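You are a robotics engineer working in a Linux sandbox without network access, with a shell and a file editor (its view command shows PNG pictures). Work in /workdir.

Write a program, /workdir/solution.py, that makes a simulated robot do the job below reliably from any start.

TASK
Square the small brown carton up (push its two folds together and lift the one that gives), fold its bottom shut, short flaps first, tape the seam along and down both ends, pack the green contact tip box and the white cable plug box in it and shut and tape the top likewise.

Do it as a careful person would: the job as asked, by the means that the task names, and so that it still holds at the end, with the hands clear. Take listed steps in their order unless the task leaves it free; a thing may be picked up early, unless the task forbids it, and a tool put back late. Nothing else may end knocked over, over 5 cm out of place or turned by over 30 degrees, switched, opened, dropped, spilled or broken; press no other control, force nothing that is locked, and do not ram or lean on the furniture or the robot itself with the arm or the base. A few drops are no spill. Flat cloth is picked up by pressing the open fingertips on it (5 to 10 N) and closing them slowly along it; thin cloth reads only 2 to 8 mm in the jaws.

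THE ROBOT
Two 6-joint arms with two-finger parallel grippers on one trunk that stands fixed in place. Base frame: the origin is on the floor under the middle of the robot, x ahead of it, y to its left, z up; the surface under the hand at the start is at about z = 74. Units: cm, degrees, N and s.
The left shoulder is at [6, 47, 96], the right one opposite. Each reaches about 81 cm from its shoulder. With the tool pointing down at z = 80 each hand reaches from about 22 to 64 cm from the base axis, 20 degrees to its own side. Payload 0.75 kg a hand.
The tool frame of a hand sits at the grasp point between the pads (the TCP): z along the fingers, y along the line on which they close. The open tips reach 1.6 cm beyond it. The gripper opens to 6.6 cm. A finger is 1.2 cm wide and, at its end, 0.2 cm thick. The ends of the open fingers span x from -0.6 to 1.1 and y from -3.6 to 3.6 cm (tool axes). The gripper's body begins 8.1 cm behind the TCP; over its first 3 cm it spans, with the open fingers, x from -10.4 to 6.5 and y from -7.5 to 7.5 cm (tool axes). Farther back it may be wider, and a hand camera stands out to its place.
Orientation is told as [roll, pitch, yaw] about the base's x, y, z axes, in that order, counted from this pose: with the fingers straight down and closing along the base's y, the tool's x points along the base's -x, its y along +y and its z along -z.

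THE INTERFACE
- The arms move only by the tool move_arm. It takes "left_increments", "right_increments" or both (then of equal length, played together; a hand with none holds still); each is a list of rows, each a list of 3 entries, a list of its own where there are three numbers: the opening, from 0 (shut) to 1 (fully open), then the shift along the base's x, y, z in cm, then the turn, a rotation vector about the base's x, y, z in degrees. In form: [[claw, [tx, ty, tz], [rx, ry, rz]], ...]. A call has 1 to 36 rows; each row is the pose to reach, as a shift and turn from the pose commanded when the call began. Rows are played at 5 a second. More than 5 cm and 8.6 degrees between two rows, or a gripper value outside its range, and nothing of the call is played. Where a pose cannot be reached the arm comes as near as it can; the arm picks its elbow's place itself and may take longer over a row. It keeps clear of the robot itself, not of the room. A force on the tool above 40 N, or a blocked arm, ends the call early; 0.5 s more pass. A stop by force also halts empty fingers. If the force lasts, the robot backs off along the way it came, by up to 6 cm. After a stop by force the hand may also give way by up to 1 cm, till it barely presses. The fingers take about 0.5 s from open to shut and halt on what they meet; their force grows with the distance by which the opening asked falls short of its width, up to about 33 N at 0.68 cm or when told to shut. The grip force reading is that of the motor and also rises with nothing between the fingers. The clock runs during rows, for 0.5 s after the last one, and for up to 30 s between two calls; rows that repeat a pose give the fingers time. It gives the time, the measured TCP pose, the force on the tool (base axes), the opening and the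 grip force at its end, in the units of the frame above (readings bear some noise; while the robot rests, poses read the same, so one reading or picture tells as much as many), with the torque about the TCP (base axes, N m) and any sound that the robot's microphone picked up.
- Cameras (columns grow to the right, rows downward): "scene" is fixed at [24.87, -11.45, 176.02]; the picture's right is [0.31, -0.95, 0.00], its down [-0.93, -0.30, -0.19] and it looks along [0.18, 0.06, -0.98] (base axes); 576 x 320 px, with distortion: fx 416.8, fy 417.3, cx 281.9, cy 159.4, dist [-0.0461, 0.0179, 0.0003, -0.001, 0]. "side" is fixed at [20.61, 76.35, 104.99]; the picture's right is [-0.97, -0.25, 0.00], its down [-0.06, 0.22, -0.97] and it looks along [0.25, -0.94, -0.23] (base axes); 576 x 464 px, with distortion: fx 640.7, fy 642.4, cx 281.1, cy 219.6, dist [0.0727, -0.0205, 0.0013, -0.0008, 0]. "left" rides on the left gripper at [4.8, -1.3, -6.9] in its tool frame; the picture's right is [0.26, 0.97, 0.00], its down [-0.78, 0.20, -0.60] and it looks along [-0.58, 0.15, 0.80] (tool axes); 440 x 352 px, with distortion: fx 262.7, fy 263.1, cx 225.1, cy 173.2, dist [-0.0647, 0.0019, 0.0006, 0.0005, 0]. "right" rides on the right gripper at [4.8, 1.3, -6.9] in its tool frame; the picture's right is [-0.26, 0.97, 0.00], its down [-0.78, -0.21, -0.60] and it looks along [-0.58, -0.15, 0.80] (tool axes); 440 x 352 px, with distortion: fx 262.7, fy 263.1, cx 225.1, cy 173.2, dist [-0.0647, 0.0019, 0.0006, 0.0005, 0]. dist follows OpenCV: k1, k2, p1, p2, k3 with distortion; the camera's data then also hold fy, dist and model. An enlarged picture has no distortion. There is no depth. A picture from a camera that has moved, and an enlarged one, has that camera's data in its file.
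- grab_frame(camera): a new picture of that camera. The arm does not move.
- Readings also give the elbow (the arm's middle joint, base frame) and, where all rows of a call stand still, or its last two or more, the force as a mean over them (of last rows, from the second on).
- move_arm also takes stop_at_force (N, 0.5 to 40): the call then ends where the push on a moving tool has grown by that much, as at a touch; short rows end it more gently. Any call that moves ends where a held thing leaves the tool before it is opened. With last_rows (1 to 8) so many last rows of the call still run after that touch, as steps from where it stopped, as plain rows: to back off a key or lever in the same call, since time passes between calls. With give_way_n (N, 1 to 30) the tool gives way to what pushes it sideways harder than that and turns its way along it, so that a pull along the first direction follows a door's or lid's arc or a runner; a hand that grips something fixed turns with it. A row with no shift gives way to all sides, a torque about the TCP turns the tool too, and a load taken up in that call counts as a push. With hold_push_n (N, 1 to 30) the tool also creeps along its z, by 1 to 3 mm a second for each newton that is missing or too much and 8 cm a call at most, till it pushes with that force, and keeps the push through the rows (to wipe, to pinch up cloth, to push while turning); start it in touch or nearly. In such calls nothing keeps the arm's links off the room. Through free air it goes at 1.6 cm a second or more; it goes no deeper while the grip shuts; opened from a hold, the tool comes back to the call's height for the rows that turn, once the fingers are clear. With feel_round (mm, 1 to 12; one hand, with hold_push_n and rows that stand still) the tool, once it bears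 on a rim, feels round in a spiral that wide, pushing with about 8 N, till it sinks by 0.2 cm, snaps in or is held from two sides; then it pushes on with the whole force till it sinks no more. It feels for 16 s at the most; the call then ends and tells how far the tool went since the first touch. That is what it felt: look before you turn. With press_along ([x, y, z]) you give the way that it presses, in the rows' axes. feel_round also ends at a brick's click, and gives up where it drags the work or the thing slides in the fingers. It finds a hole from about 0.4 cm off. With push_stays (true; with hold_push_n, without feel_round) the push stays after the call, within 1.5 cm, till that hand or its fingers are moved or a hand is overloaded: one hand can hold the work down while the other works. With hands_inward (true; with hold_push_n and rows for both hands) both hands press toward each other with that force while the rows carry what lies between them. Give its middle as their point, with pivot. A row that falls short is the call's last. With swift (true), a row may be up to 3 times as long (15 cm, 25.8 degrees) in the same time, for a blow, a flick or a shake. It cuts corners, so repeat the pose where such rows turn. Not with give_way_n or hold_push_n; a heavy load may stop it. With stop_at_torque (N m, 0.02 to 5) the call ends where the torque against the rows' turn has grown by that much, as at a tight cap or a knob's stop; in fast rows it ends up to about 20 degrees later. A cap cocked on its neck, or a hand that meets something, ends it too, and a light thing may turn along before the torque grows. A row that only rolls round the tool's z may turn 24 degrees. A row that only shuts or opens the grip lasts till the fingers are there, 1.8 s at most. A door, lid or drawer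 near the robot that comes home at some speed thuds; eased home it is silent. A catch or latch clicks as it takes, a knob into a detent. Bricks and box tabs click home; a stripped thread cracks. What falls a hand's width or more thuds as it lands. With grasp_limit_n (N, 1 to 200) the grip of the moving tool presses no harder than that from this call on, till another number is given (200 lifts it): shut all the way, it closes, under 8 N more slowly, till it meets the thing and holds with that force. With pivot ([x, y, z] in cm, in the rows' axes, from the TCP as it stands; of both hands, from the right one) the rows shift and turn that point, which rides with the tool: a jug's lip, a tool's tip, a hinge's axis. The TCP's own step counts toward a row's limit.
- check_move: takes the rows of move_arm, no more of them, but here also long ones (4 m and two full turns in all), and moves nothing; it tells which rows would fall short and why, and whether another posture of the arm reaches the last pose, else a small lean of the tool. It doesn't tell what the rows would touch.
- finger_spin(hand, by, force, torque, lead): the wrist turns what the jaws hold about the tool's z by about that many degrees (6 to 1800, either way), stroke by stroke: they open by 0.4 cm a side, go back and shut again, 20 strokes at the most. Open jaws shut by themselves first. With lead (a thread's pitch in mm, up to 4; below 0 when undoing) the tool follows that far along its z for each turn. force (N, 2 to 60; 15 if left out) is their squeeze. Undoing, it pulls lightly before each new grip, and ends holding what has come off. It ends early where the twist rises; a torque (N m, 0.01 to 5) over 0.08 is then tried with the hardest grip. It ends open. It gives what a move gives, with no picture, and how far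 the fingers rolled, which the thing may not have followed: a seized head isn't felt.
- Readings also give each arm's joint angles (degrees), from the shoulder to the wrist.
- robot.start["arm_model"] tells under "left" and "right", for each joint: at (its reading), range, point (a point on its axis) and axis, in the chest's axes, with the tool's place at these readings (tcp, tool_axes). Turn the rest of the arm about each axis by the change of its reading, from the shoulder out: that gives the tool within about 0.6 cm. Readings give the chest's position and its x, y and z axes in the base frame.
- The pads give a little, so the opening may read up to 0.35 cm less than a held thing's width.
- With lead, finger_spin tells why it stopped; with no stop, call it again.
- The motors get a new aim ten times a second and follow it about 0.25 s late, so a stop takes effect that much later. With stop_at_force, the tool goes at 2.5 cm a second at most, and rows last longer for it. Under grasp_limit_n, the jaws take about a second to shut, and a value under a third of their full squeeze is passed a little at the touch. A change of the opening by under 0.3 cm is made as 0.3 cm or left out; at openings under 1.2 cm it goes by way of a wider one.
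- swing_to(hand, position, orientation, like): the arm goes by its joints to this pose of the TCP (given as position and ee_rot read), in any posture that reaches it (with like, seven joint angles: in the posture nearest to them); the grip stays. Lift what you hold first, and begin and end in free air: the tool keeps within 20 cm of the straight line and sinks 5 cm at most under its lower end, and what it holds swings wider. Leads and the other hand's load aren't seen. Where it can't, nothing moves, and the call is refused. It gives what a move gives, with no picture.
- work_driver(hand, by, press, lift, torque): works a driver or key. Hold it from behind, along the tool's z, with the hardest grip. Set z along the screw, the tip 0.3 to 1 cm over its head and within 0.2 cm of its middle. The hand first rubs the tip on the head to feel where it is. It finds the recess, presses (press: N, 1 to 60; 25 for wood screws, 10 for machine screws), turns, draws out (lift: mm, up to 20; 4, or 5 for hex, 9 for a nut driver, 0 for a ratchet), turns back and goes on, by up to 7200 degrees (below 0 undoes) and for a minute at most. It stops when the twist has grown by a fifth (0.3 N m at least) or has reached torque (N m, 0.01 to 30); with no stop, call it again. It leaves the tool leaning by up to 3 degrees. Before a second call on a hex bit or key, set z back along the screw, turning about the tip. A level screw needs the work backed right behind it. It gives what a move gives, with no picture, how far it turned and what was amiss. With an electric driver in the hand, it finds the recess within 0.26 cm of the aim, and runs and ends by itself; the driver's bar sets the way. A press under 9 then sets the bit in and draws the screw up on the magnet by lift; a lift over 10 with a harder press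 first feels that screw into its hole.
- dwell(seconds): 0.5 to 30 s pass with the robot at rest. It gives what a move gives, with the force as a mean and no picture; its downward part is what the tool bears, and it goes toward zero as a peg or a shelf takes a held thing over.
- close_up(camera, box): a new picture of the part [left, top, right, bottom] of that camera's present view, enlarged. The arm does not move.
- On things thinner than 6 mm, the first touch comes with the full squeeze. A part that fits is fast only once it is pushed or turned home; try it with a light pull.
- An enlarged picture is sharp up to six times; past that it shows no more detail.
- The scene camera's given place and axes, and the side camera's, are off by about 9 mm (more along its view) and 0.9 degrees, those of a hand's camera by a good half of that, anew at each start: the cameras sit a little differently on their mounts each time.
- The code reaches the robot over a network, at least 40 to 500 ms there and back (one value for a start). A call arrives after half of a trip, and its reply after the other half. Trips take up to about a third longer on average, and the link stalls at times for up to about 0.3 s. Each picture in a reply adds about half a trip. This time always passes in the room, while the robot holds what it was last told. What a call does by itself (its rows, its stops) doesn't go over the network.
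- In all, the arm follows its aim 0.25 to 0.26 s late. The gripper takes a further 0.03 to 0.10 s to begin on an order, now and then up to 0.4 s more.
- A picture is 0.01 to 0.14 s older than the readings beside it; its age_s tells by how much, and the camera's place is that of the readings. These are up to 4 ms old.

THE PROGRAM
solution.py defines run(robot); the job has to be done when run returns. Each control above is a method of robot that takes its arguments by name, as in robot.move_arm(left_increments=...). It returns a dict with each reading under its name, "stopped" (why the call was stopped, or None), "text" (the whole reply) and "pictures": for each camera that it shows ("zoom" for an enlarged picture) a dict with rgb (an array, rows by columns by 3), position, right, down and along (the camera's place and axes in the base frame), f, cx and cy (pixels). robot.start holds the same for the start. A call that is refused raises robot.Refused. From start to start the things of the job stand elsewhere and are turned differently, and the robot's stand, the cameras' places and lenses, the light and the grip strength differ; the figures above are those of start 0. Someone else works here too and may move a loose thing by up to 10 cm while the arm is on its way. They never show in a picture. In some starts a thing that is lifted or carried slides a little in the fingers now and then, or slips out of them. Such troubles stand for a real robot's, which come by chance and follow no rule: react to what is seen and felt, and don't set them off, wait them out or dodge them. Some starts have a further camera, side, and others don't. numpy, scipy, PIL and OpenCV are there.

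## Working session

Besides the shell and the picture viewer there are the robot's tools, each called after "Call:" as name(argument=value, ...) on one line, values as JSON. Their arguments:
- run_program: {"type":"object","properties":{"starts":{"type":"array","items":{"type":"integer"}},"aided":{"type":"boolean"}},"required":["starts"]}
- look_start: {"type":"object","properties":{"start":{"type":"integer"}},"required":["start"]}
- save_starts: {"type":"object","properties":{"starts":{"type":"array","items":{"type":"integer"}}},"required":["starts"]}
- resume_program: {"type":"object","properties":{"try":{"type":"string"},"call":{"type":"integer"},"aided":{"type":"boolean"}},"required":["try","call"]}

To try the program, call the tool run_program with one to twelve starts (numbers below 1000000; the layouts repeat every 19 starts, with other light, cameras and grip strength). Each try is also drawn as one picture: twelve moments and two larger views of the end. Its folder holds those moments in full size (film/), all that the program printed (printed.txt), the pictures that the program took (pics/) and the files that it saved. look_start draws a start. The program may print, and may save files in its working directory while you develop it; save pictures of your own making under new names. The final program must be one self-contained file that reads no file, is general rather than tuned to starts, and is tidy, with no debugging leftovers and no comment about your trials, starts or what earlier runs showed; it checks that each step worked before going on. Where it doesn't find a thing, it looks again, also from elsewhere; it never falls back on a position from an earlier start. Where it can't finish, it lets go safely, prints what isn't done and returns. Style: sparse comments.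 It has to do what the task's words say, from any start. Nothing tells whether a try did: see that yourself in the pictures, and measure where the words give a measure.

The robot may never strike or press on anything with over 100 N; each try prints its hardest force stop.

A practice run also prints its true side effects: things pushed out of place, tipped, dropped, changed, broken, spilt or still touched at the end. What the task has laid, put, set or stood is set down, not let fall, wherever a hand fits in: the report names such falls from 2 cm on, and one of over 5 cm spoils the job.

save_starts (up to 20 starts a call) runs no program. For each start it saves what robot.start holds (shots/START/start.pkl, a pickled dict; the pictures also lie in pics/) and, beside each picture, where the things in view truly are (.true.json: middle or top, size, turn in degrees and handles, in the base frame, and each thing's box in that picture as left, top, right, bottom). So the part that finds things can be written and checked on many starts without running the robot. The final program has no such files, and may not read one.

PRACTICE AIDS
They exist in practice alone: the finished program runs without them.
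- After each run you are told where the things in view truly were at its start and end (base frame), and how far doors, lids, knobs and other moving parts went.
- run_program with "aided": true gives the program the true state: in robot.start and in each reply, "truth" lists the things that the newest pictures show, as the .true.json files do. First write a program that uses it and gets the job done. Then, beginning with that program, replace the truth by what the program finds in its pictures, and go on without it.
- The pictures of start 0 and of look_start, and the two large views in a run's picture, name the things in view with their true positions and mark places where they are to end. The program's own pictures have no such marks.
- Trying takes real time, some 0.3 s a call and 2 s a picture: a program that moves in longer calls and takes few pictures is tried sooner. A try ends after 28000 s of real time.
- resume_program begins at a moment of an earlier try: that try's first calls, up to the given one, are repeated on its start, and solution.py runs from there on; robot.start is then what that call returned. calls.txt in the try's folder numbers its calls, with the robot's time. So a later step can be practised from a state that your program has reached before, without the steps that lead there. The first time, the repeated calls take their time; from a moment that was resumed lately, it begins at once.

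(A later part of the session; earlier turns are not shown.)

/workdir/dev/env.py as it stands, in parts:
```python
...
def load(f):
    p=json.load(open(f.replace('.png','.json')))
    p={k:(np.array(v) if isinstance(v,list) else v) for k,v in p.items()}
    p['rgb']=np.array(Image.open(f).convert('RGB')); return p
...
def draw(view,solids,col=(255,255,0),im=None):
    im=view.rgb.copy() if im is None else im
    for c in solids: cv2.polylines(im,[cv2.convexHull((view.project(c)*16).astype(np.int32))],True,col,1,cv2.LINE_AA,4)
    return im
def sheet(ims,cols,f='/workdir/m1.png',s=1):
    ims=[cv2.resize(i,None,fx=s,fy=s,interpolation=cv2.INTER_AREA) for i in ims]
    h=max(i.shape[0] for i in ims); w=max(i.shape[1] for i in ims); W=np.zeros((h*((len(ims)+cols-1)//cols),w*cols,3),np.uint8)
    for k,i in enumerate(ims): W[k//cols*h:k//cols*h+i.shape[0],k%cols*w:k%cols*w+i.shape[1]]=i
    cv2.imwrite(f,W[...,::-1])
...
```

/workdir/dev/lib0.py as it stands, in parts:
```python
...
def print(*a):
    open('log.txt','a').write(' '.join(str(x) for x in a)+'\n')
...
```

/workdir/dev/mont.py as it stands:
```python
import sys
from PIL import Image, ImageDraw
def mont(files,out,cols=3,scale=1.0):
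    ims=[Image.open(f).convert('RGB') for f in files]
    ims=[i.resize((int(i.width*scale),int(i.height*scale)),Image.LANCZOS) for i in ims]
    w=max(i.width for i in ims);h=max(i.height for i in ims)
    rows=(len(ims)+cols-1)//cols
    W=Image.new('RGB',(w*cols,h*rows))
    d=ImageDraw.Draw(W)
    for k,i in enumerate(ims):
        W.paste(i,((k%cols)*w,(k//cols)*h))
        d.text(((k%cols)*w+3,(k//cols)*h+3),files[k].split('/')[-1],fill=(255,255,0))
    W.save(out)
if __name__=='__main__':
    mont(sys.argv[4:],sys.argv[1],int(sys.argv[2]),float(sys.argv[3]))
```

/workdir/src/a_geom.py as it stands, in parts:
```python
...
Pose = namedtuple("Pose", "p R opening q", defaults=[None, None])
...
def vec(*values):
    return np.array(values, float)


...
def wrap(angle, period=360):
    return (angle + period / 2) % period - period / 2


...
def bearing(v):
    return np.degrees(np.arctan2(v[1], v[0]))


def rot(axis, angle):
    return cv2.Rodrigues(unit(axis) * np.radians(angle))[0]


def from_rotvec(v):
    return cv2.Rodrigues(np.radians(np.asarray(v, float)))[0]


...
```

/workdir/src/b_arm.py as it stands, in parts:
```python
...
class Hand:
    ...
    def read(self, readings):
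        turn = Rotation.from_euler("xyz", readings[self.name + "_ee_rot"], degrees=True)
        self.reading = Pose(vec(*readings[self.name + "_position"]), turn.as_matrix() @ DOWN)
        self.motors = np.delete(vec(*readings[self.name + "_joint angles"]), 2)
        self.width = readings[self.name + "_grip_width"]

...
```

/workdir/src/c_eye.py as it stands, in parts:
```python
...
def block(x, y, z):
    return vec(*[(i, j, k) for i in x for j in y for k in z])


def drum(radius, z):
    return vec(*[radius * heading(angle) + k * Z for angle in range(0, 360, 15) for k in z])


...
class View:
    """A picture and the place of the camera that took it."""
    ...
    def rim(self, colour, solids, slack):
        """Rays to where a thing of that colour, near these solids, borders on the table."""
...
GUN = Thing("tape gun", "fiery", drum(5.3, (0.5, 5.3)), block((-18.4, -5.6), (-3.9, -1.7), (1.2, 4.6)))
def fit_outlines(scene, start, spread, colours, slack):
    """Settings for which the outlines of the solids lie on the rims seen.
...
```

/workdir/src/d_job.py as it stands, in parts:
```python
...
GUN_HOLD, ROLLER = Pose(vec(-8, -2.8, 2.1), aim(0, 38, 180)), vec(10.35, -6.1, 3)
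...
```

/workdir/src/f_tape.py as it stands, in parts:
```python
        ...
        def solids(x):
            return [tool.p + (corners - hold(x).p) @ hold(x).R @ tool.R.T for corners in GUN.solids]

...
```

```bash
cd /workdir; d=$(ls -d runs/*/ | tail -1); cat $d/log.txt | cut -c1-230;  python3 dev/mont.py m1.png 4 0.8 $(ls $d/pics/*_zoom.png $d/pics/*_right.png | sort | tail -14)
```

```text
  see 293 carto 1 [ 38.7 -15.6 -46.1   2.3  90.   90.   91.4] [-0.5 -0.3 -1.1]
force None 2.21
   296 table roller [ 61.4 -21.4 -15.9] dev [0. 0. 2.] e [ 0.1  0.  -0.2] w 2.21 c [ 39.1 -15.3 135. ]
force 20.60 2.18
   300 up roller [ 60.9 -21.5 -13.8] dev [-0. 12.  1.] e [-0.1  0.3 -0.6] w 2.18 c [ 39.1 -15.3 135. ]
  >> 301 stopped in row 7 (right hand): the held thing left the tool; the commanded pose is now the measured one
slipped 0.00
  see 306 tape  2 [ 46.1 -77.1   1.5] 
  see 309 tape  1 None near [ 46. -77.   2.] 
  see 310 tape  2 None near [ 46. -77.   2.] 
  see 314 tape  2 [ 46.1 -77.1   4.5] 
  see 317 tape  1 [ 46.2 -77.1   3.5] [-1.1 -0.7 -0.5]
   320 gun l[-0.11 -0.17  0.84] r[ 0.12  0.01 -0.29] W87.8 backB:78 backT:2 c:[45.7, -9.2, 87.6] y135.0 t90 frontB:80 leftB:90 rightB:90
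force 21.20 2.21
   324 table roller [ 60.3 -33.7 -15.9] dev [0. 0. 2.] e [ 0.2 -0.1 -0.3] w 2.21 c [ 39.3 -15.1 135. ]
force 20.50 2.18
   328 up roller [ 59.8 -33.6 -13.5] dev [-1. 11.  1.] e [ 0.   0.4 -0.5] w 2.18 c [ 39.3 -15.1 135. ]
force 21.50 2.18
   333 22,3 roller [21.8  0.4  2.9] dev [-0. 12.  1.] e [ 0.   0.2 -0.3] w 2.18 c [ 39.3 -15.1 135. ]
force 21.00 2.18
   337 (21, -2, -20) roller [20.9  0.1 -1.9] dev [-0. 11.  1.] e [-0.1 -0.2  0. ] w 2.18 c [ 39.3 -15.1 135. ]
force 21.50 2.18
   341 (19, -4, 8) roller [18.9  0.3 -4.2] dev [-0. 11.  2.] e [ 0.1 -0.1 -0.3] w 2.18 c [ 39.3 -15.1 135. ]
force 20.60 2.18
   345 (22, 3, 8) roller [22.   0.   3.2] dev [-0. 12.  1.] e [-0.1 -0.3 -0.1] w 2.18 c [ 39.3 -15.1 135. ]
force 20.80 2.18
   349 (22, 5, 56) roller [21.4  0.2  4.9] dev [-1. 12.  1.] e [-0.  -0.2 -0.1] w 2.18 c [ 39.3 -15.1 135. ]
force 20.60 2.18
   353 later roller [21.4 -0.2  4.6] dev [-2. 11.  1.] e [-0.  -0.2 -0.1] w 2.18 c [ 39.3 -15.1 135. ]
MARK xshow 354
```

View /workdir/m1.png

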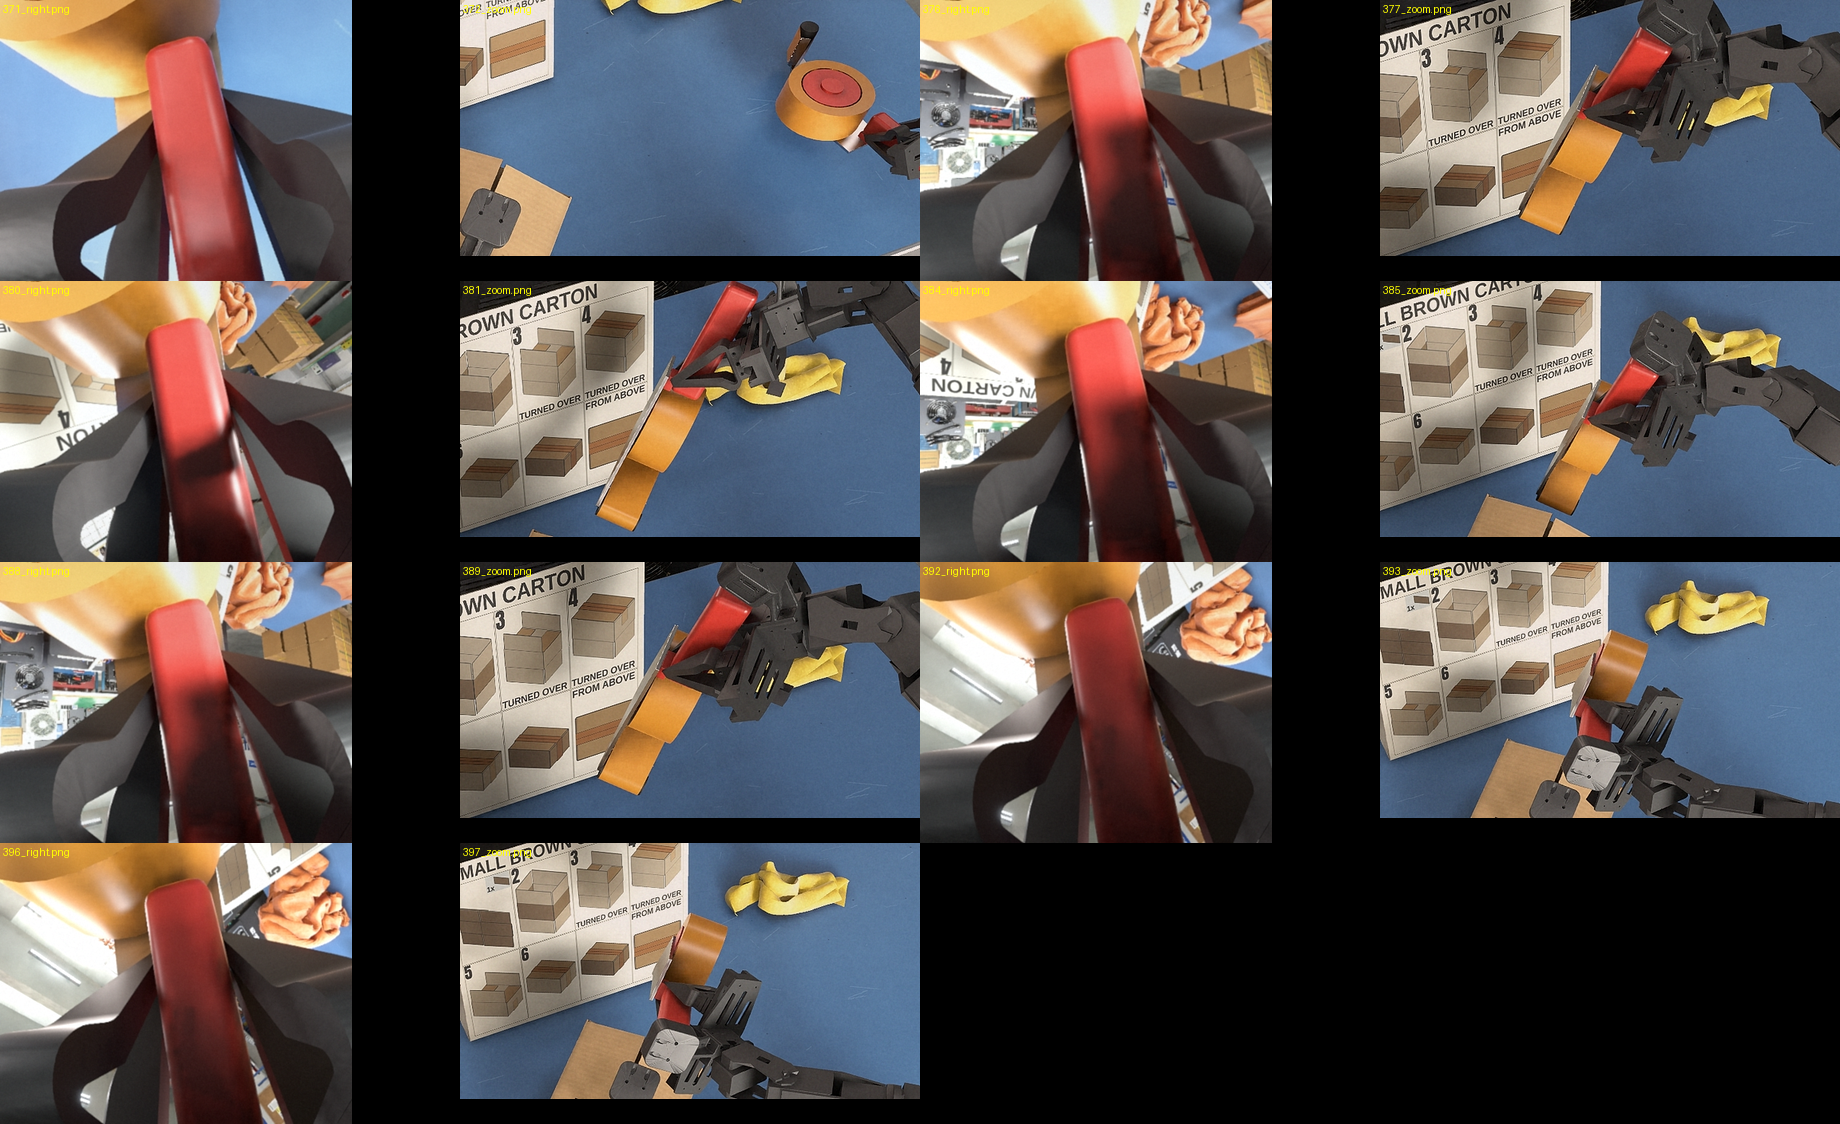

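```bash
cd /workdir && cat > /tmp/hf.py <<'E'
exec(open('/workdir/dev/env.py').read())
def things(t):
    if isinstance(t,dict): t=t.get('things',t)
    return {x['name']:x for x in t}
def truegun(g,G):
    C=vec(*g['centre']); H=vec(*g['handles'][0]); d=vec(9.35,1.65,0.1)
    def f(x):
        M=Rotation.from_rotvec(x).as_matrix()@G; e=[*((M@d-(C-H))/0.06),(np.degrees(np.arccos(M[2,2]))-g['tilt'])/0.4,*(G.T@x/vec(.02,.2,.2))]
        e.append(np.hypot(M[0,0],M[1,0])*wrap(bearing(M[:,0])-g['yaw'])/0.4); return e
    M=Rotation.from_rotvec(least_squares(f,np.zeros(3)).x).as_matrix()@G; return H+M@vec(23.15,-3.3,0)
r=float(sys.argv[1]); w0,w1=float(sys.argv[2]),float(sys.argv[3])
HEAD=(GUN.solids[0],np.vstack([drum(r,(w0,w1))+ROLLER*vec(1,1,0),block((3,),(-3,),(w0,w1))]))
def hold(x): return Pose(GUN_HOLD.p+vec(x[2],0,0),from_rotvec((0,x[0],x[1])).T@GUN_HOLD.R)
ims=[]
for f in sorted(glob.glob('/workdir/runs/09[4-9]*/gun_*.pkl')):
    S,at,truth,place=pickle.load(open(f,'rb')); v=View.__new__(View); v.__dict__.update(S['zoom']); at=Pose(*at)
    G=at.R@GUN_HOLD.R.T
    if G[2,0]>-.8: continue
    sol=lambda x:[at.p+(c-hold(x).p)@hold(x).R@at.R.T for c in HEAD]
    x,un,fit=fit_outlines(lambda x:([v],[sol(x)]),vec(8,0,0),vec(6,1,2),['orange'],3)
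    P=at.p+(ROLLER-hold(x).p)@hold(x).R@at.R.T
    print(f[14:],x,un,round(fit,2),'roller err',((P-truegun(things(truth)['red tape gun'],G))@rot(Z,place[2])).round(1))
    im=draw(v,sol(x))
    for p in v.middle+v.focal*v.rim('orange',sol(x),1.5): cv2.circle(im,tuple(p.astype(int)),2,(0,255,0))
    ims.append(im)
sheet(ims[-6:],2)
E
python3 /tmp/hf.py 1.2 0.6 5.3
```

```text
094_start4/gun_333.pkl [10.56 -0.14 -0.34] [0.24 0.93 0.49] 0.6 roller err [-0.  -1.1 -0.5]
094_start4/gun_337.pkl [10.42 -0.06 -0.39] [0.2  0.99 0.18] 0.69 roller err [-0.1 -1.1 -0.5]
094_start4/gun_341.pkl [10.47  0.07 -0.38] [0.26 0.91 0.56] 0.8 roller err [ 0.  -1.  -0.5]
094_start4/gun_345.pkl [10.41 -0.41 -0.23] [0.26 0.94 0.49] 0.64 roller err [-0.  -1.2 -0.4]
```

View /workdir/m1.png

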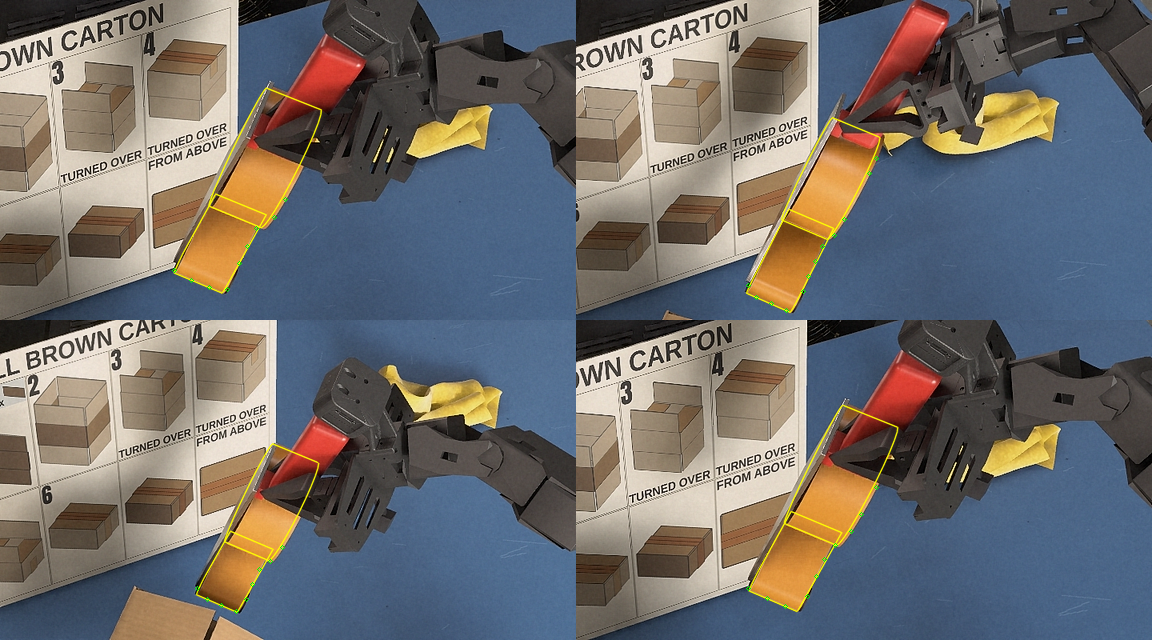

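```bash
cd /workdir && ls runs | tail -14; grep -h heard runs/*/log.txt | sed 's/^ *>> [0-9]* //' | sed 's/[0-9.]\+/N/g' | sort | uniq -c | sort -rn | head -20; d=$(grep -l "MARK put_gun_back" runs/*/log.txt | tail -1); echo $d; sed -n '/hold\|MARK take_gun/,$p' $d | cut -c1-170 | head -70
```

```text
090_start1
090_start11
090_start13
090_start3
090_start4
090_start7
091_start11
092_start1
092_start13
092_start3
092_start4
092_start7
093_start4
094_start4
     47 heard: rip
      9   >> ['heard: rip']
      5 heard: snap, rip
      5 heard: snap
      4   >> ['heard: snap']
      3   >> ['heard: rip, rip']
      2 heard: rip, rip
      2   >> ['heard: snap, rip']
      1   >> ['heard: rip, rip, rip']
runs/088_start0/log.txt
```

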